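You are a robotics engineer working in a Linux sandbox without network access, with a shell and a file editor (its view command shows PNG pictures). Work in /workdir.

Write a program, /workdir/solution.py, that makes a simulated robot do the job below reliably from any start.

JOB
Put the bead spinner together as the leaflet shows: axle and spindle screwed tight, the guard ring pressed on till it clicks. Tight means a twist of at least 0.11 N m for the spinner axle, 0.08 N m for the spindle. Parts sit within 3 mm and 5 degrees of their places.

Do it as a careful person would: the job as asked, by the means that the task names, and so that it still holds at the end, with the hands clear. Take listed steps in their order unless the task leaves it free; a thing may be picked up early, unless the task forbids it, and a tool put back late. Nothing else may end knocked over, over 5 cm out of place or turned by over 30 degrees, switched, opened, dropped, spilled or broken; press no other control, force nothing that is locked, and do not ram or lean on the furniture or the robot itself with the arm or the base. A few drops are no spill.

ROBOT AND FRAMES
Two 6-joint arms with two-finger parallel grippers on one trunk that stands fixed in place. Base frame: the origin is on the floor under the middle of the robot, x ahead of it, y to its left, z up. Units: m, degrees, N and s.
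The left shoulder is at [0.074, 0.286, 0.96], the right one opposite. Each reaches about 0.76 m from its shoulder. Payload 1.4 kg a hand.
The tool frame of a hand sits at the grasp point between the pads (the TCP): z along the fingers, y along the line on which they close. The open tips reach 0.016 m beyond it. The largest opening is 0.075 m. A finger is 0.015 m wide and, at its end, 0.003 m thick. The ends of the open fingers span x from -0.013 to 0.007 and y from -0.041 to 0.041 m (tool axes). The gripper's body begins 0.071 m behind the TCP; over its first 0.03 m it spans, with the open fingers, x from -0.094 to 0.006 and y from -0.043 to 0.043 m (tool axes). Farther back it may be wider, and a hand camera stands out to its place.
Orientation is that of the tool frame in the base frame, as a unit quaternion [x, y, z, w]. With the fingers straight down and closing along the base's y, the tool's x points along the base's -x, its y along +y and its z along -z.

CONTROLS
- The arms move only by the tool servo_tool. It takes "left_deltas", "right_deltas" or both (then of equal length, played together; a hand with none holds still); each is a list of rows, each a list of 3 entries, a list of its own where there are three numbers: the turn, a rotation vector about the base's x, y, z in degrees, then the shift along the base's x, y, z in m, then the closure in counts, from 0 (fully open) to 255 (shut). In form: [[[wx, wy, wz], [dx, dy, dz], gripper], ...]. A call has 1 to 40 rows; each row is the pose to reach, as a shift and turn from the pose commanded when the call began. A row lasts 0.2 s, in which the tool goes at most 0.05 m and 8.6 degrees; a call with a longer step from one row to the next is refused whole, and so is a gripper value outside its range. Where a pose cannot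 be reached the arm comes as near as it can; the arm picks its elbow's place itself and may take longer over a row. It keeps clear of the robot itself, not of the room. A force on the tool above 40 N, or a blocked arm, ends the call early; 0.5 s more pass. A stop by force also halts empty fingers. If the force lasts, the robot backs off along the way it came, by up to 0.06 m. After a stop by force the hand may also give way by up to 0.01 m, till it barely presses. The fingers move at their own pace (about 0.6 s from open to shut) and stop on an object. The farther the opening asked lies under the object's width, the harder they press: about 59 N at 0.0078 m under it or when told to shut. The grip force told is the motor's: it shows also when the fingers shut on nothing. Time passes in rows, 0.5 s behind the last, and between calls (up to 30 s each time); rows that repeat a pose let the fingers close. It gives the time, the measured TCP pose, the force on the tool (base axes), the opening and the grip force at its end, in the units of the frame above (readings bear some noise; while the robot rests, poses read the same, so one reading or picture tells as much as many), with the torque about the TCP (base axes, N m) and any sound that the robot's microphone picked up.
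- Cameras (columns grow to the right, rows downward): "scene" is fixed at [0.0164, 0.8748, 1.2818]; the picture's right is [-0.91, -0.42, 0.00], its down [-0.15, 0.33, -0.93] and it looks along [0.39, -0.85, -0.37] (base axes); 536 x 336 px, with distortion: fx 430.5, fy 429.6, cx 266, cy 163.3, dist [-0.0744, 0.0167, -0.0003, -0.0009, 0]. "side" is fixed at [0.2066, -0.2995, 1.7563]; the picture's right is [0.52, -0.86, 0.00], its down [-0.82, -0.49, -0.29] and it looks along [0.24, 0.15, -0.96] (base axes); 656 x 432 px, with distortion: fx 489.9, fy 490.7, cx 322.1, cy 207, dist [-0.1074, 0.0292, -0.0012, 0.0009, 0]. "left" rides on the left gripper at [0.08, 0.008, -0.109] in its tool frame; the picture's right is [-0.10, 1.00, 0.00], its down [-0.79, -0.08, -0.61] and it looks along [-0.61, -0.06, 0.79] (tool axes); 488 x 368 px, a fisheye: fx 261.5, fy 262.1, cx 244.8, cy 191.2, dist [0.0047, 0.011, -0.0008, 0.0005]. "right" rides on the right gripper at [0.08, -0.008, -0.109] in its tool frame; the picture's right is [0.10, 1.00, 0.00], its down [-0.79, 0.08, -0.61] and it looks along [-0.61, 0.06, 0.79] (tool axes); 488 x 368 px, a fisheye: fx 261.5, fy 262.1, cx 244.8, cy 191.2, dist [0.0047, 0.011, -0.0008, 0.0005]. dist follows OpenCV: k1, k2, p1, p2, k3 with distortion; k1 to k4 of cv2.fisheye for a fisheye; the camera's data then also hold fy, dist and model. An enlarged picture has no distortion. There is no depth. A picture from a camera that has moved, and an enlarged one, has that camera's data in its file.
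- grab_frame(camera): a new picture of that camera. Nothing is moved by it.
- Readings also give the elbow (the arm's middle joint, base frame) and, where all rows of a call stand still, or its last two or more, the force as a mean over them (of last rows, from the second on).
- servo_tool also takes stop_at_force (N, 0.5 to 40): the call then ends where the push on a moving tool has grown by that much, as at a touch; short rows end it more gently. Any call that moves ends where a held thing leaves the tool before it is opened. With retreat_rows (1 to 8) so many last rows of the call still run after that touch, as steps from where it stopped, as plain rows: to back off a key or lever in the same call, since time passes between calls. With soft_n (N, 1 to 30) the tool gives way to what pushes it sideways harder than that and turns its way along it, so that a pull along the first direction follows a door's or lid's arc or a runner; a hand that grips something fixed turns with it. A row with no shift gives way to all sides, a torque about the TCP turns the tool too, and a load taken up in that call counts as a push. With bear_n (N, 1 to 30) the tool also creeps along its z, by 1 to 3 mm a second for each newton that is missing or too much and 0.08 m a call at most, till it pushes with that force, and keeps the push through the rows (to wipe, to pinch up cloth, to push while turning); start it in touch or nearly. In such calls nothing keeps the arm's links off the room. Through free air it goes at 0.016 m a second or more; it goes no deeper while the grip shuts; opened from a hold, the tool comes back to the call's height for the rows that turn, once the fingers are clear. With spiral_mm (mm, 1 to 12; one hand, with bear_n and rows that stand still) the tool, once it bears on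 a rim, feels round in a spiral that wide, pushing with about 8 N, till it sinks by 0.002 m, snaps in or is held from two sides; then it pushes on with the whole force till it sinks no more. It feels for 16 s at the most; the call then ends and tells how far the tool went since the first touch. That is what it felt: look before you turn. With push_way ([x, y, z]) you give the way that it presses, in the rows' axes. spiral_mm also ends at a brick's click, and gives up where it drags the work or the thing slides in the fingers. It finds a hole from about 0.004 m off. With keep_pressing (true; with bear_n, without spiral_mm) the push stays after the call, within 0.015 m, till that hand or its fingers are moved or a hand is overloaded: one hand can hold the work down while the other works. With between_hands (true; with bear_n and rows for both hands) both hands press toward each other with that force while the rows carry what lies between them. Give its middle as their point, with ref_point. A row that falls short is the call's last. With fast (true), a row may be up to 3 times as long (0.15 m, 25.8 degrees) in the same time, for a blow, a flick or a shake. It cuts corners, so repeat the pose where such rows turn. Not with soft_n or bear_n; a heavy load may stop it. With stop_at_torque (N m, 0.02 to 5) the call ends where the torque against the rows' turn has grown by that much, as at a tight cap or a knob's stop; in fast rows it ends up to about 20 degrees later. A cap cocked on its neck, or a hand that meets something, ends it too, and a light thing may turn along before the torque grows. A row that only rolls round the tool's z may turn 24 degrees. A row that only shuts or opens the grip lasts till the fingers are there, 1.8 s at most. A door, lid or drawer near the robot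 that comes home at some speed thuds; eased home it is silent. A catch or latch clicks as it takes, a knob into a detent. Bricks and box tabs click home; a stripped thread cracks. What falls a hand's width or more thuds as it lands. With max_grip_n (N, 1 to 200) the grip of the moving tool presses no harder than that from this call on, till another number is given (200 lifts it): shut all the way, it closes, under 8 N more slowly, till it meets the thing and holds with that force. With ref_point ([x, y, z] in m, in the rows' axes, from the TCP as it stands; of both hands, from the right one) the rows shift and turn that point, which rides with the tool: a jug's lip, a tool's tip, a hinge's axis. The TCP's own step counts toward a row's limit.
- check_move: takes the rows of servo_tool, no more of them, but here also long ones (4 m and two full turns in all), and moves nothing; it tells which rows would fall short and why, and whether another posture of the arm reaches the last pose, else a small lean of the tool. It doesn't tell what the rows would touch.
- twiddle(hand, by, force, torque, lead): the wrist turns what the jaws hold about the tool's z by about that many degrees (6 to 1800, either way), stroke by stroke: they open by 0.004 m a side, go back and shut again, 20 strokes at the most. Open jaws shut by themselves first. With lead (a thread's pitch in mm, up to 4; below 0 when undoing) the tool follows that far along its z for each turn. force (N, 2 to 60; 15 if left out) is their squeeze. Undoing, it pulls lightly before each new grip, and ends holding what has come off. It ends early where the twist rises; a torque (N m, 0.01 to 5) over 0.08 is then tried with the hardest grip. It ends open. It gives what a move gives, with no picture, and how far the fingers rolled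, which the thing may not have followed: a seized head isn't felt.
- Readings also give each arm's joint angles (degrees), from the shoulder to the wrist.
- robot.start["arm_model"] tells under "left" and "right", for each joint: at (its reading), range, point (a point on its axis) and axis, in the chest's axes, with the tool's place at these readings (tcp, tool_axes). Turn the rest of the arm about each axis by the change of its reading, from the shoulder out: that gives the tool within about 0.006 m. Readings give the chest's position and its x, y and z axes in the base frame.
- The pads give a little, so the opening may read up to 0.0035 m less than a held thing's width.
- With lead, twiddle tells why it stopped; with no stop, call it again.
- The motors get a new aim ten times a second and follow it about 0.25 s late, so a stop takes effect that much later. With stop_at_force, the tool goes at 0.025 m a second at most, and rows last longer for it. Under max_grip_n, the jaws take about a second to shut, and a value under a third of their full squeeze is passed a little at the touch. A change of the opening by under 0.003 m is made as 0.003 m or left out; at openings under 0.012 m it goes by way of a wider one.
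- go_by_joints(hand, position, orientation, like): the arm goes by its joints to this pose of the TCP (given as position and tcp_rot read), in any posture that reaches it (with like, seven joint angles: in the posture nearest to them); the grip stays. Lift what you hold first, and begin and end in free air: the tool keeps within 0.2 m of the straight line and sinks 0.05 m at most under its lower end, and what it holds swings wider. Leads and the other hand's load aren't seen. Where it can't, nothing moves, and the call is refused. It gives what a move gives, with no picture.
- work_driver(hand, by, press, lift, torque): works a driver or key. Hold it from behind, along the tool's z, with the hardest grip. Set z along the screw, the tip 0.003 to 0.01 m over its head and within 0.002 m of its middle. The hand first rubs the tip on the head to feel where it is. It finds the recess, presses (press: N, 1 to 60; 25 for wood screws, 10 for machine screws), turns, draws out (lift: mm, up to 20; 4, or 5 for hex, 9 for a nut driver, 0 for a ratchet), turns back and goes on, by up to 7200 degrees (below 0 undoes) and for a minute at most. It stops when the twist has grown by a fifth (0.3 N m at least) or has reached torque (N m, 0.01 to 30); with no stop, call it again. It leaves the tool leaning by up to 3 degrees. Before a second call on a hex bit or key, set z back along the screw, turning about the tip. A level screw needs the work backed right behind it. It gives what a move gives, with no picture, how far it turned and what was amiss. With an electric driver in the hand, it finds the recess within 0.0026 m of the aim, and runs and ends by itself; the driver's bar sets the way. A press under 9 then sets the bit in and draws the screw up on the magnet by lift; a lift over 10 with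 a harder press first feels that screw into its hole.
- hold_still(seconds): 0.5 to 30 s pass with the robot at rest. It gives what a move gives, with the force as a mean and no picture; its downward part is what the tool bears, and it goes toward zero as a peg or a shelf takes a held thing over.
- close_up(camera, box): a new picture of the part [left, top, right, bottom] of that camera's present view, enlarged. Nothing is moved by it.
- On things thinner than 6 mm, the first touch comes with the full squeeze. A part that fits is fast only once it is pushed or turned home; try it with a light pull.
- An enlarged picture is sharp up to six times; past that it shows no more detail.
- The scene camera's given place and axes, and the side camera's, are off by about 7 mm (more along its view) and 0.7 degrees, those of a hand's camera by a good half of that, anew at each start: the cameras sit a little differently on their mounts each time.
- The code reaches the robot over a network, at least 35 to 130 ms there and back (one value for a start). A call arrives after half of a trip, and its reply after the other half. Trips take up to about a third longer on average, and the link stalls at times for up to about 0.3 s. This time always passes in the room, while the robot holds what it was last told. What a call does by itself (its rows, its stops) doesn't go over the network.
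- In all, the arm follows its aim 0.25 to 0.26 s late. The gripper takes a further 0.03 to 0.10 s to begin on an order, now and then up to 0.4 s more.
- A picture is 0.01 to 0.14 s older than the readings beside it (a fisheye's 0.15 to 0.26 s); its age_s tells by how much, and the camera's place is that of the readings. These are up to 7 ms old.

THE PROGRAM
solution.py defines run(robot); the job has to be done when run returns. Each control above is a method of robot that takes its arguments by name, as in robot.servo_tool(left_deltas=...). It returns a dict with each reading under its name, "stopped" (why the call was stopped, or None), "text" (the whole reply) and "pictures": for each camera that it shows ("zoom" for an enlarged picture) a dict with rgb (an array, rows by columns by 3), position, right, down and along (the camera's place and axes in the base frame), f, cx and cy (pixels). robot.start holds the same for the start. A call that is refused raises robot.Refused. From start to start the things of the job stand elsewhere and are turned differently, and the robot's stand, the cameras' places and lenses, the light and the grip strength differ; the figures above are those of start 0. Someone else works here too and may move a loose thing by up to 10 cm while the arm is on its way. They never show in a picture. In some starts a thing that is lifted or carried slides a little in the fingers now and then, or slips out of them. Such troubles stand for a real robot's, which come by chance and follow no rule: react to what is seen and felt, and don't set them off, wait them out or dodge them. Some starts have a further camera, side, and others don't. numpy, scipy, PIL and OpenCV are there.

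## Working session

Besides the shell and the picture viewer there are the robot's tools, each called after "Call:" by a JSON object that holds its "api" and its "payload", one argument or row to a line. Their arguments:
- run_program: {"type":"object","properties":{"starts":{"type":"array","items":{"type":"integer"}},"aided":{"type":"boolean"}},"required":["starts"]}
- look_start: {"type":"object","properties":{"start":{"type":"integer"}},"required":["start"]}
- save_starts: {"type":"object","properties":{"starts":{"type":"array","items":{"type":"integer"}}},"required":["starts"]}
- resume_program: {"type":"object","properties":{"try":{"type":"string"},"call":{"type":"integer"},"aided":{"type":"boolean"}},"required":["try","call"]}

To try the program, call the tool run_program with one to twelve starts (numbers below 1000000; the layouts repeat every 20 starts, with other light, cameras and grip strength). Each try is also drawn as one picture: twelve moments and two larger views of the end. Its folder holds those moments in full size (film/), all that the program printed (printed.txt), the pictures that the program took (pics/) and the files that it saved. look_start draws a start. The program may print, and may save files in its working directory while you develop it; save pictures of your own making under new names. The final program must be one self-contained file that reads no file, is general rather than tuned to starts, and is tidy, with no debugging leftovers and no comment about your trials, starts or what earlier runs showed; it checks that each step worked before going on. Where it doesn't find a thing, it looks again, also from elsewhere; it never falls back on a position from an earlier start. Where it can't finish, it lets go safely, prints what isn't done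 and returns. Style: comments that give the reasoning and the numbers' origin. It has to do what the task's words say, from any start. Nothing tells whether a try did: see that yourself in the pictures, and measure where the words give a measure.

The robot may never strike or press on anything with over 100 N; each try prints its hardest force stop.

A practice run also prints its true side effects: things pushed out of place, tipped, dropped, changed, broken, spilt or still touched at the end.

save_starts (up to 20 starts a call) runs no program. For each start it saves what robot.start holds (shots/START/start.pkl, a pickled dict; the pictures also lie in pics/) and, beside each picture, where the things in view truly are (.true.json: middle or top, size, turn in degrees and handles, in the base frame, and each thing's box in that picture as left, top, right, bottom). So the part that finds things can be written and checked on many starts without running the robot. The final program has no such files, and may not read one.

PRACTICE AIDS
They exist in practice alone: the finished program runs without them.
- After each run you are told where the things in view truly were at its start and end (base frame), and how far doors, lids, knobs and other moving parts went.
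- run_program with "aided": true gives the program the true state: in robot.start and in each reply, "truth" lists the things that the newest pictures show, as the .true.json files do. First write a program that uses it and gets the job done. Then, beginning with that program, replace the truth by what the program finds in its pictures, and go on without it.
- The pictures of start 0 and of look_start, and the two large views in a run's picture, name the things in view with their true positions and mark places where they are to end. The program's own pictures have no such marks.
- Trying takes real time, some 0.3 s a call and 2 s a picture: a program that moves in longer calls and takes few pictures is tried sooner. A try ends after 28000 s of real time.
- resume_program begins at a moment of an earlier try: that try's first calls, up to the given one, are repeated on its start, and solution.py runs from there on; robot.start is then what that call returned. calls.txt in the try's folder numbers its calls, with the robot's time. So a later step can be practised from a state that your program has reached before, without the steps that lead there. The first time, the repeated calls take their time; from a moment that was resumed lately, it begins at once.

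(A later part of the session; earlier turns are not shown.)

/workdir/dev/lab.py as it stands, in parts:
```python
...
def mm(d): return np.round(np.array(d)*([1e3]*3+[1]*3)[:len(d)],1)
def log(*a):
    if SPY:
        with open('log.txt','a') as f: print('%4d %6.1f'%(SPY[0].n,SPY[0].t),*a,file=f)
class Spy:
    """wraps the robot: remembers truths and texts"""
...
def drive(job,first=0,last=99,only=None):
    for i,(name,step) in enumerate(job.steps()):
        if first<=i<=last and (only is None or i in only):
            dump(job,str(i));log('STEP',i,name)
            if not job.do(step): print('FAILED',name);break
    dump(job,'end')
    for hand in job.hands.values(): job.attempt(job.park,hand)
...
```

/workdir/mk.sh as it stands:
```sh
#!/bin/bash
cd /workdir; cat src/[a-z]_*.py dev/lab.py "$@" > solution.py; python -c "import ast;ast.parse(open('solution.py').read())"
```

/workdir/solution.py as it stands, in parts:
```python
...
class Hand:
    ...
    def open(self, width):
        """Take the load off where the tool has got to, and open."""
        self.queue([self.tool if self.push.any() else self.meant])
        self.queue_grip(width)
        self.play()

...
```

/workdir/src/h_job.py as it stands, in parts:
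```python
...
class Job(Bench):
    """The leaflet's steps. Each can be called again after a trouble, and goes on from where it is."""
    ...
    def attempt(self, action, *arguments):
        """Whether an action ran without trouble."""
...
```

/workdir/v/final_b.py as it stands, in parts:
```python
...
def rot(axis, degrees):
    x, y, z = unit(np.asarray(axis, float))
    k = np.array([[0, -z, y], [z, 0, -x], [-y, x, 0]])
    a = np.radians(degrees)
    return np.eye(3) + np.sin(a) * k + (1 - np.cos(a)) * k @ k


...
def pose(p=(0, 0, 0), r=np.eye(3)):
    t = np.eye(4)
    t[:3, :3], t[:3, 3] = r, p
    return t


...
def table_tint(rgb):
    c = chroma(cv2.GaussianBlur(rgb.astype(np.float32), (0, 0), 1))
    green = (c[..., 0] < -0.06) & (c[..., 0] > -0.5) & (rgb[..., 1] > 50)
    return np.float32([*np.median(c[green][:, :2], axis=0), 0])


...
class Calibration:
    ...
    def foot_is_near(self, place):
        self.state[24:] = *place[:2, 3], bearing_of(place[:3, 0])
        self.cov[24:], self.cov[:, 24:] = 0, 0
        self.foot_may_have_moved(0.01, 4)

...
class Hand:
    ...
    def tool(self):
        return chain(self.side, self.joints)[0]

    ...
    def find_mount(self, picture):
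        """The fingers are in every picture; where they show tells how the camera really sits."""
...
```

```bash
cd /workdir; cat dev/lab.py; sed -n 205,240p runs/066_start319/calls.txt | cut -c1-160; cat runs/066_start319/printed.txt; sed -n 1,331p src/d_hands.py
```

```text
# ---- development helpers
import pickle,time,sys,os,traceback
np.set_printoptions(precision=2,suppress=True,linewidth=170)
def overlay(fits,scale=1,gamma=0.8,view=None):
    v=view or fits[0].view;im=cv2.resize((255*(v.lens['rgb']/255.)**gamma).astype(np.uint8),None,fx=scale,fy=scale,interpolation=cv2.INTER_CUBIC)
    for k,f in enumerate(fits):
        p,uv,n,c=f.outline()
        if len(p)<2: continue
        g,ok=f.edges(uv,n,c,3)
        for u,o,gg in zip(uv,ok,g):
            x,y=(int(round(t)) for t in (u+.5)*scale-.5)
            cv2.rectangle(im,(x,y),(x+1,y+1),(0,255,255) if o and abs(gg)<1.3 else (255,0,255),-1)
        cv2.putText(im,'%.2f/%d'%(f.support,f.count),(30,28+14*k),0,0.45,(255,255,0),1)
    return im
NPIC=[0];SPY=[]
def keep(im,tag=''):
    im=np.ascontiguousarray(im);cv2.putText(im,tag,(30,14),0,0.45,(255,255,0),1);cv2.imwrite('o%03d.jpg'%NPIC[0],im[...,::-1]);NPIC[0]+=1;return NPIC[0]-1
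def mm(d): return np.round(np.array(d)*([1e3]*3+[1]*3)[:len(d)],1)
def log(*a):
    if SPY:
        with open('log.txt','a') as f: print('%4d %6.1f'%(SPY[0].n,SPY[0].t),*a,file=f)
class Spy:
    """wraps the robot: remembers truths and texts"""
    def __init__(s,robot,n=0): SPY[:]=[s];s._r=robot;s.start=robot.start;s.Refused=robot.Refused;s.truth={};s._see(robot.start);s.f=open('replies.txt','w');s.t=robot.start.get('t',0);s.n=n
    def _see(s,r):
        seen={}
        for t in r.get('truth') or []: seen.setdefault(t['name'],[]).append(t)
        s.truth.update(seen);s.seen=seen
    def __getattr__(s,n):
        def call(**k):
            s.n+=1;r=getattr(s._r,n)(**k)
            if r.get('truth'): s._see(r)
            s.t=r.get('t',s.t)
            s.f.write('--- %d %s %s\n%s\n'%(s.n,n,{a:(b if 'deltas' not in a else (len(b),np.round(b[-1][0],1),np.round(np.array(b[-1][1])*1e3,1),b[-1][2])) for a,b in k.items()},r['text'][:1500]));s.f.flush()
            odd=[l for l in r['text'].split('\n') if not l.startswith(('left_','right_','chest','t:','left joints','right joints','stops so far'))]
            if odd and n in('servo_tool','hold_still'): log('SAID',' | '.join(odd)[:250])
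            return r
        return call
def tell(*names):
    r=SPY[0]
    return ' '.join('T:%s %s y%d t%d z%s'%(n[-6:],t['centre'][:2],t['yaw'],t['tilt'],t['foot_top_z'][0]) for n in names for t in r.seen.get(n,[]))
SHAPES={k:v for k,v in list(globals().items()) if k.isupper() and hasattr(v,'outline')}
def shape_name(sh): return next((k for k,v in SHAPES.items() if v is sh),type(sh).__name__)
class Pk(pickle.Pickler):
    def persistent_id(s,o):
        if isinstance(o,Spy): return 'robot'
        if isinstance(o,type) and o.__name__ in globals() and globals()[o.__name__] is o: return 'class:'+o.__name__
        if hasattr(o,'outline') and not isinstance(o,type) and shape_name(o) in SHAPES: return shape_name(o)
class Upk(pickle.Unpickler):
    def persistent_load(s,k): return (SPY[0] if SPY else None) if k=='robot' else globals()[k[6:]] if k.startswith('class:') else SHAPES[k]
def save(o,path,mode='wb'):
    with open(path,mode) as f: Pk(f).dump(o)
def restore(path):
    with open(path,'rb') as f: return Upk(f).load()
def dump(job,name):
    r=SPY[0];save(dict(job=job,start=r.start,n=r.n),'job_%s.pkl'%name);log('DUMP',name)
def undump(robot,path):
    r=Spy(robot);d=restore(path);r.start=d['start'];r.n=d['n'];fresh={p.name:p for p in kit()}
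    for p in d['job'].parts: p.__dict__.update({k:v for k,v in fresh[p.name].__dict__.items() if k not in('place','mounted','proud','fast','base','astray')});p.__dict__.setdefault('astray',False);p.base=fresh[p.name].base and d['job'].ring
    return d['job']
def record(f,tag):
    if not SPY: return
    v=f.view;k=keep(overlay([f]),tag)
    save(dict(lens=v.lens,tint=v.tint,tool=v.tool,mount=v.mount,opening=v.opening,shape=f.shape,guess=f.guess,spread=np.linalg.inv(f.prior),covers=f.covers,pose=f.pose,support=f.support,truth=SPY[0].seen,tag=tag),'fit%03d.pkl'%k)
    log('  o%03d'%k,tag,'%.2f/%d s%.1f'%(f.support,f.count,f.surprise),mm(difference(f.guess,f.pose)))
def wrap_method(cls,name,after):
    old=getattr(cls,name)
    def new(s,*a,**k):
        r=old(s,*a,**k);after(s,r,*a,**k);return r
    setattr(cls,name,new)
wrap_method(Bench,'look',lambda s,f,hand,shape,*a,**k:record(f,hand.side[0]+' '+shape_name(shape)))
wrap_method(Calibration,'observe',lambda s,r,hand,f:record(f,hand.side[0]+' sight'))
def _found(s,r,views):
    log('FOUND foot',mm(s.foot[:3,3])[:2],round(s.calibration.state[26]),'rack',None if s.rack is None else mm(s.rack[:3,3])[:2],*['%s %s'%(p.name[-6:],None if p.place is None else (*np.int32(mm(carry(p.place,p.shape.middle))).tolist(),int(bearing_of(p.place[:3,2])),int(angle(p.place[:3,2],Z)))) for p in s.parts if not p.mounted])
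    if SPY: save(dict(views=views,job=s,truth=SPY[0].truth),'survey%d.pkl'%s.surveys)
wrap_method(Bench,'find_all',_found)
def _plan(s,r,side,part,tool,*a,**k): log('AT',part.name,side,'hd %d lean %d room %d'%(bearing_of(-tool[:3,0]+tool[:3,2]),angle(tool[:3,2],-Z),joint_room(side,tool)),'miss',mm(difference(r[0].tool,r[0].meant))[:3])
wrap_method(Bench,'approach',_plan)
def _insp(s,r,part,hand=None): log('INSPECTED',part.name,mm(carry(part.place,part.shape.middle)),int(bearing_of(part.place[:3,2])),int(angle(part.place[:3,2],Z)),tell(TRUE[part.name]))
wrap_method(Bench,'inspect',_insp)
wrap_method(Hand,'shut',lambda s,r,*a:log('shut',s.side,s.opening))
wrap_method(Hand,'twist',lambda s,r,n:log('twist',n,round(r,2),tell('spinner axle' if s.opening>.02 else 'spindle'),tell('spinner foot' if s.opening>.02 else 'spinner bowl')))
def _press(s,r,path,force,at,slant=0):
    if s.part: log('press',force,'short',mm(carry(s.tool,at)-carry(path[-1],at)))
wrap_method(Hand,'press',_press)
TRUE={'axle':'spinner axle','first bearing':'ball bearing','second bearing':'ball bearing','sleeve':'spacer sleeve','bowl':'spinner bowl','guard ring':'guard ring','spindle':'spindle','needle':'beading needle'}
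wrap_method(Bench,'confirm',lambda s,r,hand,part,proud:log('CONFIRMED',part.name,tell(TRUE[part.name],'spinner foot')))
wrap_method(Job,'see_hook',lambda s,r:log('HOOK',round(r,1),'world',round(wrap(r+bearing_of(s.place(s.needle)[:3,0])),1),tell('beading needle','spinner foot')))
wrap_method(Job,'next_needle_move',lambda s,r,h:log('MOVE',r[0],'lean',round(angle(r[1][:3,2],-Z)),r[2:]))
_attempt=Job.attempt
def attempt(s,action,*a):
    def spy(*a):
        try: action(*a)
        except (Trouble,s.robot.Refused) as e: log('TROUBLE',e,[(f.name,f.lineno) for f in traceback.extract_tb(e.__traceback__)][1:]);raise
    return _attempt(s,spy,*a)
Job.attempt=attempt
def drive(job,first=0,last=99,only=None):
    for i,(name,step) in enumerate(job.steps()):
        if first<=i<=last and (only is None or i in only):
            dump(job,str(i));log('STEP',i,name)
            if not job.do(step): print('FAILED',name);break
    dump(job,'end')
    for hand in job.hands.values(): job.attempt(job.park,hand)
def _play(s,r,**k):
    if np.linalg.norm(s.push)>3 and not s.part and s.closure<255: log('push',np.round(s.push,1),'felt',s.reply[s.side+'_wrist_force'],'short',mm(difference(s.meant,s.tool)),'lead',mm([np.linalg.norm((chain(s.side,s.aim)[0]-chain(s.side,s.read)[0])[:3,3])]),tell('guard ring'))
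wrap_method(Hand,'play',_play)
_hs=hook_scores
def hook_scores(view,place):
    r=_hs(view,place);b=HOOK_TURNS[r.argmax()];log('hookview',b,round(r.max(),1),round(r[abs(wrap(HOOK_TURNS-b))>25].max(),1),'hd',round(bearing_of(view.tool[:3,1])-90));return r
_settle=Hand.settle
def settle(s,target,*a,**k):
    try: _settle(s,target,*a,**k)
    finally:
        m=difference(s.tool,target)[:3]
        if np.linalg.norm(m)>4*MM: log('MISS',s.side,mm(m))
Hand.settle=settle
wrap_method(Hand,'feel_down',lambda s,r,t:log('felt down',r,mm(difference(t,s.tool))[:3],s.reply[s.side+'_wrist_force']))
_near=Calibration.foot_is_near
def foot_is_near(s,place):
    d=np.linalg.norm((place-s.foot)[:2,3])
    if d>0.005 and s.foot[0,3]: log('FOOT CANDIDATE',mm(place[:2,3]),round(d,3))
    _near(s,place)
Calibration.foot_is_near=foot_is_near
205 412.4 s grab_frame
206 412.5 s close_up
207 413.7 s servo_tool
208 414.8 s servo_tool
209 415.8 s servo_tool
210 416.8 s servo_tool
211 417.0 s close_up
212 417.2 s close_up
213 418.6 s servo_tool
214 419.6 s servo_tool
215 419.7 s close_up
216 420.9 s servo_tool
217 421.9 s servo_tool
218 422.9 s servo_tool
219 424.8 s servo_tool
220 426.4 s servo_tool
221 428.6 s servo_tool
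222 428.9 s grab_frame
223 429.1 s close_up
224 431.1 s servo_tool
225 435.7 s servo_tool
226 440.8 s servo_tool
227 440.9 s grab_frame
228 444.1 s servo_tool
229 444.3 s grab_frame
230 446.5 s servo_tool
231 446.6 s grab_frame
232 450.7 s servo_tool
233 454.9 s servo_tool
234 455.0 s grab_frame
235 458.4 s servo_tool
236 458.5 s grab_frame
237 460.7 s servo_tool
238 460.8 s grab_frame
239 468.3 s servo_tool
240 471.9 s servo_tool
Trouble: the second bearing is not where it should be
Trouble: the place for the bowl is not to be seen
Trouble: the place for the bowl is not to be seen
Trouble: the place for the bowl is not to be seen
Trouble: the place for the bowl is not to be seen
Trouble: the place for the bowl is not to be seen
The bead spinner is put together.


# ---------------------------------------------------------------- knowing where the hands are

class Calibration:
    """A Kalman filter for what the joint readings lack, with the foot as its landmark.

    Each arm has six lasting joint offsets and six that come from play and change as the joint
    moves. The last three entries are the foot's x, y and yaw."""

    # Spreads in degrees. The tool is read much better in place than in direction, so the offsets
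    # that tip it come with others that keep it where it is.
    LASTING = np.array([0.6, 0.5, 0.5, 0.9, 1.4, 2.5])
    TIPPING = np.array([-0.4, 1.25, -1.05, 1.45, 0, 0])
    PLAY = np.array([0.25, 0.2, 0.2, 0.3, 0.5, 0.8])
    FIRST = {"left": 0, "right": 12}

    def __init__(self):
        self.state = np.zeros(27)
        self.cov = np.diag(np.r_[self.LASTING, self.PLAY, self.LASTING, self.PLAY, 1, 1, 90] ** 2)
        for i in self.FIRST.values():
            self.cov[i:i + 6, i:i + 6] += np.outer(self.TIPPING, self.TIPPING)

    @property
    def foot(self):
        return pose([*self.state[24:26], TABLE], rot(Z, self.state[26]))

    def error(self, side, play=1):
        i = self.FIRST[side]
        return self.state[i:i + 6] + play * self.state[i + 6:i + 12]

    def joints_moved(self, side, travel):
        i = np.arange(6) + self.FIRST[side] + 6
        keep = np.ones(27)
        keep[i] = np.exp(-travel / 3)
        self.state *= keep
        self.cov *= np.outer(keep, keep)
        self.cov[i, i] += self.PLAY ** 2 * (1 - keep[i] ** 2)

    def foot_may_have_moved(self, shift, turn):
        self.cov[24:, 24:] += np.diag([shift, shift, turn]) ** 2

    def foot_is_near(self, place):
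        self.state[24:] = *place[:2, 3], bearing_of(place[:3, 0])
        self.cov[24:], self.cov[:, 24:] = 0, 0
        self.foot_may_have_moved(0.01, 4)

    def slopes(self, hand, place):
        """How a thing's place, as this hand sees it, hangs on the hand's joint errors."""
        slope, back = np.zeros((6, 27)), inv(hand.tool) @ place
        for j, i in enumerate(self.FIRST[hand.side] + np.arange(6)):
            nudged = chain(hand.side, hand.joints + 0.01 * np.eye(6)[j])[0]
            slope[:, i] = slope[:, i + 6] = -100 * difference(place, nudged @ back)
        return slope

    def foot_slopes(self, hand):
        slope = self.slopes(hand, self.foot)
        slope[[0, 1, 5], [24, 25, 26]] = 1
        return slope

    def foot_spread(self, hand):
        """How far from its expected pose this hand may find the foot, generously."""
        slope = self.foot_slopes(hand)
        return 2 * slope @ self.cov @ slope.T + spread(1 * MM, 0.4)

    def observe(self, hand, fit):
        """Take in a fit of the foot, and move the fit along with the hand's new estimate."""
        before, slope = hand.tool, self.foot_slopes(hand)
        noise = np.linalg.inv(fit.information + fit.prior) + spread(0.2 * MM, 0.2)
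        gap = difference(self.foot, fit.pose)
        if gap @ np.linalg.solve(slope @ self.cov @ slope.T + noise, gap) > 40:
            self.foot_may_have_moved(np.linalg.norm(gap[:2]), abs(gap[5]))
        gain = self.cov @ slope.T @ np.linalg.inv(slope @ self.cov @ slope.T + noise)
        self.state += gain @ gap
        self.cov -= gain @ slope @ self.cov
        fit.view.tool = hand.tool
        fit.pose = hand.tool @ inv(before) @ fit.pose


def eased(steps):
    """Shares of a way, one a row, that begin and end slowly with at most 1 / steps in a row."""
    n = max(1, int(np.ceil(1.3 * steps)))
    s = np.arange(1, n + 1) / n
    return s - 0.3 * np.sin(2 * np.pi * s) / (2 * np.pi)


def straight(start, end, step=0.02, turn_step=5.0):
    d = difference(start, end)
    steps = max(np.linalg.norm(d[:3]) / step, np.linalg.norm(d[3:]) / turn_step)
    return [moved(start, s * d) for s in eased(steps)]


def arc(start, centre, degrees):
    """Poses of a turn about the upright through a point."""
    return [turned(start, rot(Z, s * degrees), centre) for s in eased(abs(degrees) / 8)]


def sweep(side, corners):
    """Poses on a way through these joint angles. Joints that turn evenly stay in their ranges."""
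    way = [corners[0]] * 2
    for a, b in zip(corners, corners[1:]):
        probe = [chain(side, q)[0] for q in np.linspace(a, b, 7)]
        d = 6 * np.array([difference(*pair) for pair in zip(probe, probe[1:])]).reshape(-1, 2, 3)
        rows = (np.linalg.norm(d, axis=2).max(0) / [0.04, 7.5]).max()
        way += list(np.linspace(a, b, int(np.ceil(rows)) + 1)[1:])
    way += [corners[-1]] * 2
    return [chain(side, np.mean(way[i:i + 3], axis=0))[0] for i in range(len(way) - 2)]


def overhead(side, t, level):
    """Joint angles over a pose at this height, drawn back and tipped as far as the arm needs."""
    up, back = raised(t, max(0.0, level - t[2, 3])), unit((ARM_BASE[side] - t[:3, 3]) * [1, 1, 0])
    for pull in np.arange(0, 0.3, 0.005):
        q = joints_for(side, shifted(up, pull * back))
        if q is not None and q[2] > JOINT_RANGE[2, 0]:
            return np.clip(q, *JOINT_RANGE.T)
    return joints_for(side, t)


# N m for a radian between a joint and its aim, measured by pressing on the table.
STIFFNESS = np.array([70, 70, 65, 9, 5.5, 4.5])


def lead(side, q, force, at):
    """How far the joints' aims must be ahead for a point of the tool to push with this force."""
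    if np.linalg.norm(force) < 1e-6:
        return 0.0
    point = [carry(chain(side, q + d)[0], at) for d in np.r_[np.zeros((1, 6)), 0.01 * np.eye(6)]]
    return np.degrees((point[1:] - point[0]) @ force / np.radians(0.01) / STIFFNESS)


class Hand:
    """One arm with its gripper and camera. All poses are true ones, as far as they are known."""

    # A moving joint trails its aim by so many degrees.
    FRICTION = np.array([0.1, 0.38, 0.08, 0.18, 0.2, 0.15])

    def __init__(self, robot, side, calibration):
        self.robot, self.side, self.calibration = robot, side, calibration
        self.read, self.reply = None, robot.start
        self.take(robot.start)
        picture = robot.start["pictures"][side]
        self.given_mount = self.mount = inv(chain(side, self.read)[0]) @ camera_pose(picture)
        self.tint = table_tint(picture["rgb"])
        self.mount_support = 0.0
        self.part, self.held = None, np.eye(4)         # what it carries, and its pose in the tool frame
        self.held_support = None                       # how well that pose was last seen
        self.closure = round(255 * max(0.0, 1 - self.opening / WIDEST))
        # A joint's aim is the angle wanted, plus its sag, its friction and the load it is to bear.
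        self.aim, self.wanted, self.rows = self.read, self.read, []
        self.sag, self.slack, self.push = np.zeros(6), np.zeros(6), np.zeros(3)
        self.find_mount(picture)

    # -- readings

    def take(self, reply):
        self.reply, self.opening = reply, reply[self.side + "_gripper_width"]
        self.note(pose(reply[self.side + "_position"],
                       Rotation.from_quat(reply[self.side + "_tcp_rot"]).as_matrix()))

    def note(self, read_pose):
        read = joints_for(self.side, read_pose)
        if self.read is not None:
            self.calibration.joints_moved(self.side, np.maximum(abs(read - self.read) - 0.1, 0))
        self.read = read

    @property
    def joints(self):
        return self.read + self.calibration.error(self.side)

    @property
    def tool(self):
        return chain(self.side, self.joints)[0]

    # -- the camera

    def find_mount(self, picture):
        """The fingers are in every picture; where they show tells how the camera really sits."""
        view = View(picture, self.tint, np.eye(4), self.given_mount, None)
        for depth in (0, -5 * MM, 5 * MM):
            fit = Fit(view, Fingers(self.opening), pose(depth * unit(-view.mount[:3, 3])),
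                      spread(4 * MM, 0.3))
            if fit.support > self.mount_support:
                self.mount, self.mount_support = inv(fit.pose) @ self.given_mount, fit.support

    def picture(self, at=None, radius=0.0):
        """The whole view, or an enlarged one of what lies within the radius of a point."""
        if at is None:
            picture = self.robot.grab_frame(camera=self.side)["pictures"][self.side]
        else:
            lens = self.robot.start["pictures"][self.side]
            size = np.array(lens["rgb"].shape[1::-1])
            p = carry(inv(self.tool @ self.mount), at)
            half = np.clip(lens["f"] * radius / np.linalg.norm(p), 40, 150)
            middle = np.clip(to_pixels(lens, p), half, size - half)
            corners = [int(v) for v in (*(middle - half), *(middle + half))]
            picture = self.robot.close_up(camera=self.side, box=corners)["pictures"]["zoom"]
        self.note(camera_pose(picture) @ inv(self.given_mount))
        return View(picture, self.tint, self.tool, self.mount, self.opening)

    # -- moving

    def queue(self, path, push=np.zeros(3), at=np.zeros(3)):
        """Add a row for each pose, in which that point of the tool pushes with that force."""
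        change = push - self.push
        rising = int(np.ceil(np.linalg.norm(change) / 3))            # 3 N in a row
        error = self.calibration.error(self.side)
        way = [joints_for(self.side, t) for t in path + path[-1:] * (rising - len(path))]
        if any(q is None for q in way):
            raise Trouble(f"the {self.side} arm cannot reach there")
        for i, q in enumerate(way):
            travel, self.wanted = q - error - self.wanted, q - error
            trail = np.sign(travel) * self.FRICTION
            self.slack = trail + (self.slack - trail) * np.exp(-abs(travel) / 0.15)
            if i < rising:
                self.push = self.push + change / rising
            self.rows.append((self.wanted + self.sag + self.slack + lead(self.side, q, self.push, at),
                              self.closure))

    def queue_grip(self, width):
        """Add a row that only opens or shuts; it lasts till the fingers are there. The gripper's
        motor shakes the joints free, so their aims must first lose the share for friction."""
        aim, self.slack = (self.rows[-1][0] if self.rows else self.aim) - self.slack, np.zeros(6)
        self.rows.append((aim, self.closure))
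        self.closure = round(255 * (1 - width / WIDEST))
        self.rows.append((aim, self.closure))

    def play(self, **options):
        """Send the rows, within the limits of a row and of a call, and a last one to come to rest."""
        rows, self.rows = self.rows + self.rows[-1:], []
        poses, closures = [chain(self.side, self.aim)[0]], [None]
        for aim, closure in rows:
            last = poses[-1]
            d = difference(last, chain(self.side, aim)[0])
            n = int(max(np.linalg.norm(d[:3]) / 0.048, np.linalg.norm(d[3:]) / 8.4)) + 1
            poses += [moved(last, d * (i + 1) / n) for i in range(n)]
            closures += [closure] * n
        for first in range(0, len(poses) - 1, 40):
            deltas = [self.row(poses[first], poses[i], closures[i])
                      for i in range(first + 1, min(first + 41, len(poses)))]
            self.take(self.robot.servo_tool(**{self.side + "_deltas": deltas}, **options))
            if self.reply["stopped"] or "out of reach" in self.reply["text"]:
                self.wanted, self.aim, self.sag, self.push = self.read, self.read, np.zeros(6), np.zeros(3)
                self.closure = deltas[0][2]
                raise Trouble(self.reply["stopped"] or f"the {self.side} arm fell short")
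        self.aim = rows[-1][0]
        if "leant on" in self.reply["text"]:
            raise Trouble(f"the {self.side} arm touches something")

    @staticmethod
    def row(start, end, closure):
        d = difference(start, end)
        return [d[3:].tolist(), d[:3].tolist(), closure]

    @property
    def meant(self):
        """The pose that the tool was last sent to."""
        return chain(self.side, self.wanted + self.calibration.error(self.side))[0]

    def follow(self, path):
        """Go through poses in free air; what the tool then misses its pose by is put down to sag.
        Part of a small miss is chance, and is not worth correcting."""
        self.queue(path)
        self.play()
        miss = self.wanted - self.read
        sag = self.sag + miss - 0.4 * np.clip(miss, -0.4, 0.4)
        # More than 2 degrees is no sag: after a stop, the robot's aim is not quite known.
        self.sag = np.clip(sag, -2, 2)
        self.aim = self.aim - (sag - self.sag)

    def press(self, path, force, at, slant=0.0):
        """Go through poses while a point of the tool pushes down so hard, and by a share of that ahead."""
        self.queue(path, force * (slant * np.cross(path[-1][:3, 1], Z) - Z), at)
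        self.play()

    def lower(self, target, force, at, slant=0.0):
        """Go down to a pose, and only there begin to push: in free air, a push moves the tool aside."""
        self.queue(straight(self.meant, target, 3 * MM))
        self.press([target], force, at, slant)

    def go(self, target, step=0.02):
        self.follow(straight(self.meant, target, step))

    def settle(self, target, within=1.0 * MM, step=0.02):
        """Go to a pose and correct what the readings show to be left."""
        for _ in range(4):
            sag = self.sag
            self.go(target, step)
            miss = difference(self.tool, target)[:3]
            if np.linalg.norm(miss) > 12 * MM:
                self.sag = sag
                raise Trouble(f"the {self.side} hand has met something")
            if np.linalg.norm(miss * [1, 1, 0.5]) < within:
                break

    def feel_down(self, target):
        """Go down to a pose in short steps. Whether it got there; if not, it rests on what held it up.
        In free air its lag varies by 2 mm; held back by 4.5 mm, the soft arm pushes with only 3 N."""
        drop, least = (self.meant - target)[2, 3], 3 * MM
        for height in np.linspace(drop, 0, int(drop / (4 * MM)) + 2)[1:]:
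            self.queue([raised(target, height)])
            self.play()
            lag = (self.tool - self.meant)[2, 3]
            least = min(least, lag)
            if lag > least + 4.5 * MM:
                self.queue([self.tool])
                return False
        return True

    def open(self, width):
        """Take the load off where the tool has got to, and open."""
        self.queue([self.tool if self.push.any() else self.meant])
        self.queue_grip(width)
        self.play()

    def shut(self, squeeze):
        self.queue_grip(0)
        self.play(max_grip_n=squeeze)

    @property
    def is_holding(self):
        return self.closure == 255 and self.opening > 1.8 * MM       # shut on nothing, it reads 1 mm

    def holds(self, width):
        """Whether something this wide is gripped. The pads give, so the opening reads less."""
        return self.is_holding and width - 4 * MM < self.opening < width + 1 * MM

    def twist(self, readings):
        """The torque against a clockwise turn, friction included, as a mean of several readings."""
        replies = [self.reply] + [self.robot.hold_still(seconds=0.5) for _ in range(readings - 1)]
        return np.mean([reply[self.side + "_wrist_torque"][2] for reply in replies])
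```

```bash
cd /workdir; ls runs/066_start319/pics | head -8; cat > dev/z11.py <<'EOF'

def run(robot):
    r=Spy(robot,223)
    s=dict(r.hold_still(seconds=0.5))
    s['pictures']={k:r.grab_frame(camera=k)['pictures'][k] for k in ('left','right')}
    r.start=s
    job=Job(r)
    for side,hand in job.hands.items():
        rgb=cv2.imread('/workdir/runs/066_start319/pics/000_%s.png'%side)[...,::-1]
        hand.tint=table_tint(np.ascontiguousarray(rgb)); hand.mount_support=0.0
        hand.find_mount(s['pictures'][side])
        log(side,hand.tint,hand.mount_support,mm(hand.tool[:3,3]))
    job.axle.mounted=job.axle.fast=True
    job.stack[0].mounted=job.stack[1].mounted=True
    job.stack[2].astray=True
    job.calibration.foot_is_near(pose([0.563,-0.103,0.74],rot(Z,-97)))
    job.surveys=1
    job.attempt(job.recover,True)
    drive(job,4,6)
EOF
./mk.sh dev/z11.py; sed -n 1,200p src/f_bench.py | head -120
```

```text
000_left.json
000_left.png
000_right.json
000_right.png
000_scene.json
000_scene.png
000_side.json
000_side.png


# ---------------------------------------------------------------- the kit, and ways to hold it

def grip(point, lean, pad):
    """A part's pose in the tool frame when that point of the pads lies on this point of the part
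    (both in mm) and the fingers lean so far from the part's axis."""
    return inv(pose(np.array(point) * MM, leaning(0, lean)) @ pose(-np.array(pad) * MM))


def across(height, width):
    """A hold on a lying part, as its width and grips: across it at this height, leaning either way."""
    return width, [pose(r=rot(Z, roll)) @ grip((0, 0, height), lean, (0, 0, 12))
                   for lean in range(50, 140, 10) for roll in (0, 180)]


def endwise(height, width, over):
    """A hold on a lying part that needs no room beside it: the tips pinch the two faces that lie about
    this height, so far over its axis."""
    return width, [inv(pose(np.array([-over, 0, height]) * MM, np.c_[way * Y, way * Z, X]) @ pose(-TIP * Z))
                   for way in (1, -1)]


class Part:
    """A part of the kit, with its seat in the foot's frame, the tilts at which it may rest (the
    usual one first), its width in the grips in which it can be put in, and its slot in the rack; all in mm."""

    def __init__(self, name, shape, seat, tilts, width, grips, holds=(), slot=None):
        self.name, self.shape, self.seat = name, shape, np.array(seat) * MM
        self.rests = [resting(shape, tilt) for tilt in tilts]
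        self.width, self.grips = width * MM, grips
        self.opening = min(self.width + 18 * MM, 0.052)
        self.slot = slot and np.array(slot) * MM
        self.bulk, self.standoff = shape.surface(4 * MM)[0], 0.055
        # How to take it when it lies and has to be laid anew, with the fingers clear of the rest of it.
        self.holds = [(wide * MM, [held for held in some if not any(
            in_gripper(carry(held, shape.surface(1.5 * MM)[0]) + slip * X, (wide + 5) * MM, 1 * MM).any()
            for slip in (-4 * MM, 4 * MM))]) for wide, some in holds]
        self.place = None              # its pose while it is loose and in no hand, if that is known
        self.astray = False            # whether it has fallen, or was not where it should be
        self.mounted, self.proud = False, 0.0
        self.threaded, self.fast = False, False        # fast: it can no longer be lifted off
        self.base = None               # the part to measure its place from, if not the foot

    def rests_like(self, place):
        """The rests that are tilted about as this pose is; one that has gone astray may be in any."""
        return [rest for rest in self.rests
                if self.astray or abs(angle(rest[:3, 2], Z) - angle(place[:3, 2], Z)) < 20]


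def kit():
    """The parts in the leaflet's order."""
    def bearing(name, seat, slot):
        # On the bare table only the very ends of the fingers can take it.
        return Part(name, BEARING, (-23, 0, seat), [0], 22,
                    [grip((0, 0, 3.5), lean, (1, 0, 11)) for lean in (0, 10, 20, 30, 40)]
                    + [grip((0, 0, 5), lean, (2 + lean / 30, 0, 14)) for lean in (0, 15, 30)], slot=(slot, 0, 25))

    # A lying axle only just balances on its collar; once moved, it tips onto its shaft.
    axle = Part("axle", AXLE, (-23, 0, 12), [105, 90, 42, 0], 7,
                [grip((0, 0, 40), lean, (0, 0, 9)) for lean in (30, 37, 44)],
                [across(14.4, 26), across(36, 7.7), endwise(14.2, 12, 7.1)])
    # The sleeve is taken high up, for its pedestal in the rack is as wide as it is.
    sleeve = Part("sleeve", SLEEVE, (-23, 0, 41), [0, 90], 14,
                  [grip((0, 0, 12.5), lean, (1, 0, 11)) for lean in (0, 10, 20, 30, 40)]
                  + [grip((0, 0, 8), 68, (0, 0, 12))], [across(8, 14), endwise(8, 16, -2)], (-48, 0, 25))
    bowl = Part("bowl", BOWL, (-23, 0, 34), [0], 34,
                [grip((0, 0, 40), lean, (0, 0, 8)) for lean in (5, 15, 25, 35, 45)])
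    ring = Part("guard ring", RING, (-23, 0, 62), [0], 3.6,
                [grip((0, side * 37.7, 15.5), lean, (3.5, 0, 17.5))
                 for side in (1, -1) for lean in (5, 15, 25, 35, 45)])
    # The spindle lies on the table, so it is taken across and ends up in level fingers.
    spindle = Part("spindle", SPINDLE, (-23, 0, 82), [97, 0], 12.8,
                   [grip((0, 0, 50), lean, (0, 0, 11.5)) for lean in (70, 73, 76)],
                   [across(48, 13), across(12, 24), across(60, 12.3)])
    spindle.base, axle.threaded, spindle.threaded = ring, True, True
    needle = Part("needle", NEEDLE, (63, 0, 5), [90, 0], 11.4,
                  [grip((0, 0, 38), lean, (0, 0, 11)) for lean in (15, 30, 45, 55)]
                  + [grip((0, 0, 38), 57, (-2, 0, 13.5))], [across(25, 12)], (81, 0, 4))
    # The fingers must pass the hook, whichever way it points, so all the room that it sweeps counts.
    needle.bulk = np.vstack([needle.bulk, STEM] + [HOOK[::4] @ rot(Z, turn) - drop * Z for turn in range(0, 360, 20)
                                                   for drop in np.arange(0, 0.05, 8 * MM)])
    needle.opening, needle.standoff = 0.056, 0.085
    return (axle, bearing("first bearing", 34, -90), sleeve, bearing("second bearing", 57, -6), bowl,
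            ring, spindle, needle)


# ---------------------------------------------------------------- choosing poses

@functools.cache
def gripper(opening):
    """Points on the fingers, the gripper's body, the wrist and the camera, in the tool frame."""
    plate = np.array([(x, y, z) for z in np.linspace(FINGER_Z[0], TIP, 17)
                      for sweep_x in [np.interp(z, FINGER_Z, FINGER_SWEEP)]
                      for x in np.linspace(sweep_x, FINGER_EDGE, int((FINGER_EDGE - sweep_x) / 0.006) + 2)
                      for y in (0, np.interp(z, FINGER_Z, FINGER_BACK))]) + opening / 2 * Y
    solids = [((-0.094, -0.045, -0.14), (0.006, 0.045, -0.066)),
              ((-0.08, -0.035, -0.2), (-0.01, 0.035, -0.14)),
              ((0.006, -0.022, -0.124), (0.094, 0.022, -0.094))]
    return np.vstack([plate, plate * [1, -1, 1]] + [box(*np.array(s), 0.012) for s in solids])


def all_round(place, turns=range(-180, 180, 10)):
    """A part's pose, turned about the part's own axis."""
    return [place @ pose(r=rot(Z, turn)) for turn in turns]


def sides_of(place):
    """The same, as far as the fingers can come at it: across a lying part they may tip by 30 degrees."""
    return all_round(place) if place[2, 2] > 0.5 else all_round(place, range(-30, 40, 10))


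class Space:
    """What is in the way, as a cloud of points, and how hard the hand is to push down there."""

    # The front of the robot's own platform, with the margin that the robot keeps from it.
    PLATFORM = box(np.array([0.16, -0.44, 0.72]), np.array([0.175, 0.44, 0.84]), 8 * MM)
    FAR = 0.03

    def __init__(self, clouds, push, shunned):
```

Call:
{"api": "resume_program", "payload": {
  "try": "066_start319",
  "call": 223,
  "aided": true
}}

```text
start 319: the program ran to its end; ended at 561 s after 90 calls; force stops 0; side effects: none; picture: runs/067_start319/film.png
truly, at the start (base frame, m): spinner foot middle [0.567, -0.106, 0.75], turned -93.0 degrees; ball bearing middle [0.513, -0.25, 0.768], turned 87.0 degrees; ball bearing middle [0.429, -0.246, 0.768], turned 87.0 degrees; spacer sleeve middle [0.471, -0.248, 0.773], turned 87.0 degrees; spinner bowl middle [0.566, 0.077, 0.77], turned 71.0 degrees; beading needle middle [0.6, -0.256, 0.796], turned 107.0 degrees; spinner axle middle [0.389, -0.361, 0.753], turned -103.0 degrees; guard ring middle [0.422, 0.098, 0.752], turned -84.0 degrees; spindle middle [0.429, -0.046, 0.75], turned 139.0 degrees; peg block middle [0.519, -0.25, 0.755], turned -93.0 degrees; brake cheek middle [0.458, -0.465, 0.774], turned -93.0 degrees; plain cheek middle [0.528, -0.465, 0.771], turned -86.0 degrees; coil bridge middle [0.603, -0.425, 0.779], turned 3.0 degrees; brake cheek middle [0.458, -0.545, 0.774], turned -87.0 degrees; plain cheek middle [0.528, -0.545, 0.771], turned -94.0 degrees
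truly, at the end (base frame, m): spinner foot middle [0.56, -0.101, 0.75], turned -97.0 degrees; ball bearing middle [0.563, -0.078, 0.8], turned 176.0 degrees; ball bearing middle [0.563, -0.078, 0.778], turned 160.0 degrees; spacer sleeve middle [0.563, -0.078, 0.789], turned 151.0 degrees; spinner bowl middle [0.564, -0.078, 0.803], turned 73.0 degrees; beading needle middle [0.599, -0.256, 0.796], turned 108.0 degrees; spinner axle middle [0.563, -0.078, 0.779], turned -173.0 degrees; guard ring middle [0.422, 0.098, 0.752], turned -84.0 degrees; spindle middle [0.429, -0.046, 0.75], turned 139.0 degrees; brake cheek middle [0.458, -0.465, 0.774], turned -93.0 degrees; brake cheek middle [0.458, -0.545, 0.774], turned -87.0 degrees; plain cheek middle [0.528, -0.465, 0.771], turned -86.0 degrees; plain cheek middle [0.528, -0.545, 0.771], turned -94.0 degrees; seed bead dish middle [0.433, -0.67, 0.753], turned 90.0 degrees; peg block middle [0.518, -0.25, 0.755], turned -92.0 degrees; coil bridge middle [0.603, -0.425, 0.779], turned 3.0 degrees
Trouble: the second bearing does not sit as it should
```

```bash
cd /workdir; cp v/final_b.py solution.py; cut -c1-220 runs/067_start319/log.txt | head -90
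```

```text
 226  430.2 left [-0.16 -0.15  0.  ] 0.9519230769230769 [223.9 423.7 980.1]
 226  430.2 right [-0.15 -0.12  0.  ] 0.9519230769230769 [565.3 -69.1 892.9]
 227  432.8 DUMP 4
 227  432.8 STEP 4 slide the second bearing on
 230  442.3   o000 l sight 0.86/181 s1.1 [-2.4  3.4 -0.4 -0.2 -0.2  0.5]
 232  445.7   o001 l sight 0.93/131 s1.4 [-4.1 -1.1  0.2  0.  -0.4 -1.2]
 234  447.9   o002 l sight 0.79/103 s1.4 [ 0.1 -0.  -0.6 -0.4  0.  -0.4]
 237  457.0   o003 r sight 0.89/72 s2.2 [ 2.2  2.3 -1.1 -0.  -0.5  0. ]
 239  460.4   o004 r sight 0.94/148 s1.5 [-1.  -1.5 -0.4  0.3 -0.3  0. ]
 241  462.7 FOOT CANDIDATE [ 561.1 -102. ] 0.006
 241  462.7   o005 r sight 0.77/141 s1.3 [ 0.1 -0.5 -0.6  0.2 -0.2  0.4]
 241  462.7 FOUND foot [555.7 -99.7] -98 rack [ 511.8 -249.5] bowl (563, 79, 769, 0, 0) d ring (418, 101, 752, 0, 0) pindle (424, -43, 749, 80, 96) needle (596, -252, 772, 0, 0)
 243  470.9   o006 r sight 0.87/169 s1.5 [-0.8 -0.8 -0.2  0.1 -0.2  0.2]
 244  470.9   o007 r BEARING 0.17/317 s0.8 [ 0.5  0.5  1.6  0.1 -0.1  0. ]
 244  470.9 TROUBLE the second bearing does not sit as it should [('<lambda>', 2163), ('slide_on', 1979), ('mount', 1874), ('locate', 1866), ('new', 2267), ('confirm', 1840)]
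 249  479.8 INSPECTED second bearing [559.5 -76.7 804.7] -3 17 T:earing [0.564, -0.078] y148 t18 z0.797 T:earing [0.564, -0.078] y160 t0 z0.774
 253  484.5   o008 r BEARING 0.84/350 s0.3 [ 0.6 -2.1  0.2  0.1 -0.1 -0. ]
 256  487.4   o009 r BEARING 0.78/485 s0.6 [-1.3  0.2 -0.4  0.1 -0.  -0. ]
 258  490.8 AT second bearing right hd 7 lean 23 room 37 miss [ 0.4 -0.4  0.7]
 259  492.8 shut right 0.0209
 261  495.2   o010 r BEARING 0.79/432 s1.0 [-0.3  0.6  0.2  0.2 -0.3 -0. ]
 263  498.0   o011 r sight 0.92/155 s1.6 [-2.6  1.2 -0.1 -0.  -0.3 -1.9]
 264  498.0   o012 r BEARING 0.79/433 s0.3 [-0.1 -0.2  0.   0.   0.  -0. ]
 268  502.7 MISS right [-1.9 -0.3 -4. ]
 269  502.7   o013 r Stack 0.59/283 s1.4 [-1.   1.  -0.8 -0.  -0.3 -0. ]
 270  502.7   o014 r BEARING 0.77/435 s0.3 [-0.1 -0.1 -0.3 -0.   0.1  0. ]
 275  507.6   o015 r Stack 0.53/313 s3.1 [1.5 0.9 2.4 0.2 0.4 0. ]
 279  512.8 press 1.5 short [-0.6 -0.9 -2.7]
 280  514.3 press 1.5 short [-0.4  0.2 -1.8]
 283  518.1   o016 r sight 0.88/142 s1.0 [-0.1  0.3 -0.1 -0.  -0.2  0. ]
 284  518.1   o017 r BEARING 0.79/401 s0.5 [ 0.2 -0.2  0.6  0.2  0.2  0. ]
 284  518.1 CONFIRMED second bearing T:earing [0.564, -0.078] y175 t0 z0.797 T:earing [0.564, -0.078] y160 t0 z0.774 T:r foot [0.561, -0.101] y-97 t0 z0.74
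 284  518.1 DUMP 5
 284  518.1 STEP 5 lay the spindle ready
 284  518.1 DUMP 6
 284  518.1 STEP 6 set the bowl on
 288  524.4   o018 r BOWL 0.85/308 s0.8 [-4.   0.2  0.3 -0.4  0.5 -0. ]
 290  526.3   o019 r BOWL 0.75/316 s1.1 [-2.3  1.7  0.6 -0.3  0.2 -0. ]
 291  528.5 AT bowl right hd 39 lean 45 room 43 miss [ 0.5 -0.1 -0.4]
 292  530.6 shut right 0.0328
 294  533.2   o020 r BOWL 0.88/287 s1.5 [-1.   0.6 -0.3 -0.2  0.6 -0.2]
 296  535.9   o021 r sight 1.00/54 s1.1 [ 0.1  0.1  0.2 -0.2  0.2  0.3]
 297  535.9   o022 r BOWL 0.89/288 s0.2 [ 0.   0.   0.1 -0.  -0.2 -0. ]
 300  538.4   o023 r Stack 0.69/264 s0.7 [ 0.7 -0.2  0.6 -0.   0.1 -0. ]
 305  546.4 press 1.5 short [-1.2 -0.3 -2.2]
 306  548.2 press 1.5 short [-1.9  0.5 -3.7]
 307  550.0 press 1.5 short [-1.1 -0.3 -2.4]
 308  551.8 press 1.5 short [-0.7  0.1 -1.2]
 312  555.7   o024 r BOWL 0.86/303 s1.0 [ 0.3  1.3  1.3 -0.3  0.7  0. ]
 312  555.7 CONFIRMED bowl T:r bowl [0.564, -0.078] y73 t0 z0.774 T:r foot [0.56, -0.101] y-97 t0 z0.74
 312  555.7 DUMP end
```

```bash
cd /workdir; cat src/[a-z]_*.py > solution.py; cp solution.py v/final_c.py; cp -r src src_old10; awk 'length>120{print FILENAME": "FNR}' solution.py; python -m pyflakes solution.py 2>&1 | head; python -c "import ast;ast.parse(open('solution.py').read())"; grep -n -i -E "start [0-9]|trial|earlier run|debug|open\(" solution.py | grep -v "hand.open\|def open" | head; sed -n 1,40p solution.py
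```

```text
python3.13: No module named pyflakes
"""Puts the bead spinner together as its leaflet shows.

The order is: axle into the foot, bearing, sleeve, bearing, bowl, guard ring, spindle, and the
needle into the foot's other hole.

The joints read some millimetres and degrees wrong, which is more than the parts allow. So all fine
work is steered by the hands' own cameras: the outlines of the known shapes are fitted to the
pictures, for the part in the fingers and for the place where it is to go, and only the difference
between the two is moved.
"""
import functools
import itertools

import cv2
import numpy as np
from scipy.ndimage import distance_transform_edt
from scipy.spatial import cKDTree
from scipy.spatial.transform import Rotation

MM = 0.001
TABLE = 0.74                      # height of the table top
X, Y, Z = np.eye(3)


class Trouble(Exception):
    """A step could not be done or did not pass its check."""


# ---------------------------------------------------------------- poses

def unit(v):
    return v / (np.linalg.norm(v, axis=-1, keepdims=True) + 1e-12)


def ramp(x, low, high):
    return np.clip((x - low) / (high - low), 0, 1)


def wrap(degrees):
    return (degrees + 180) % 360 - 180
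```

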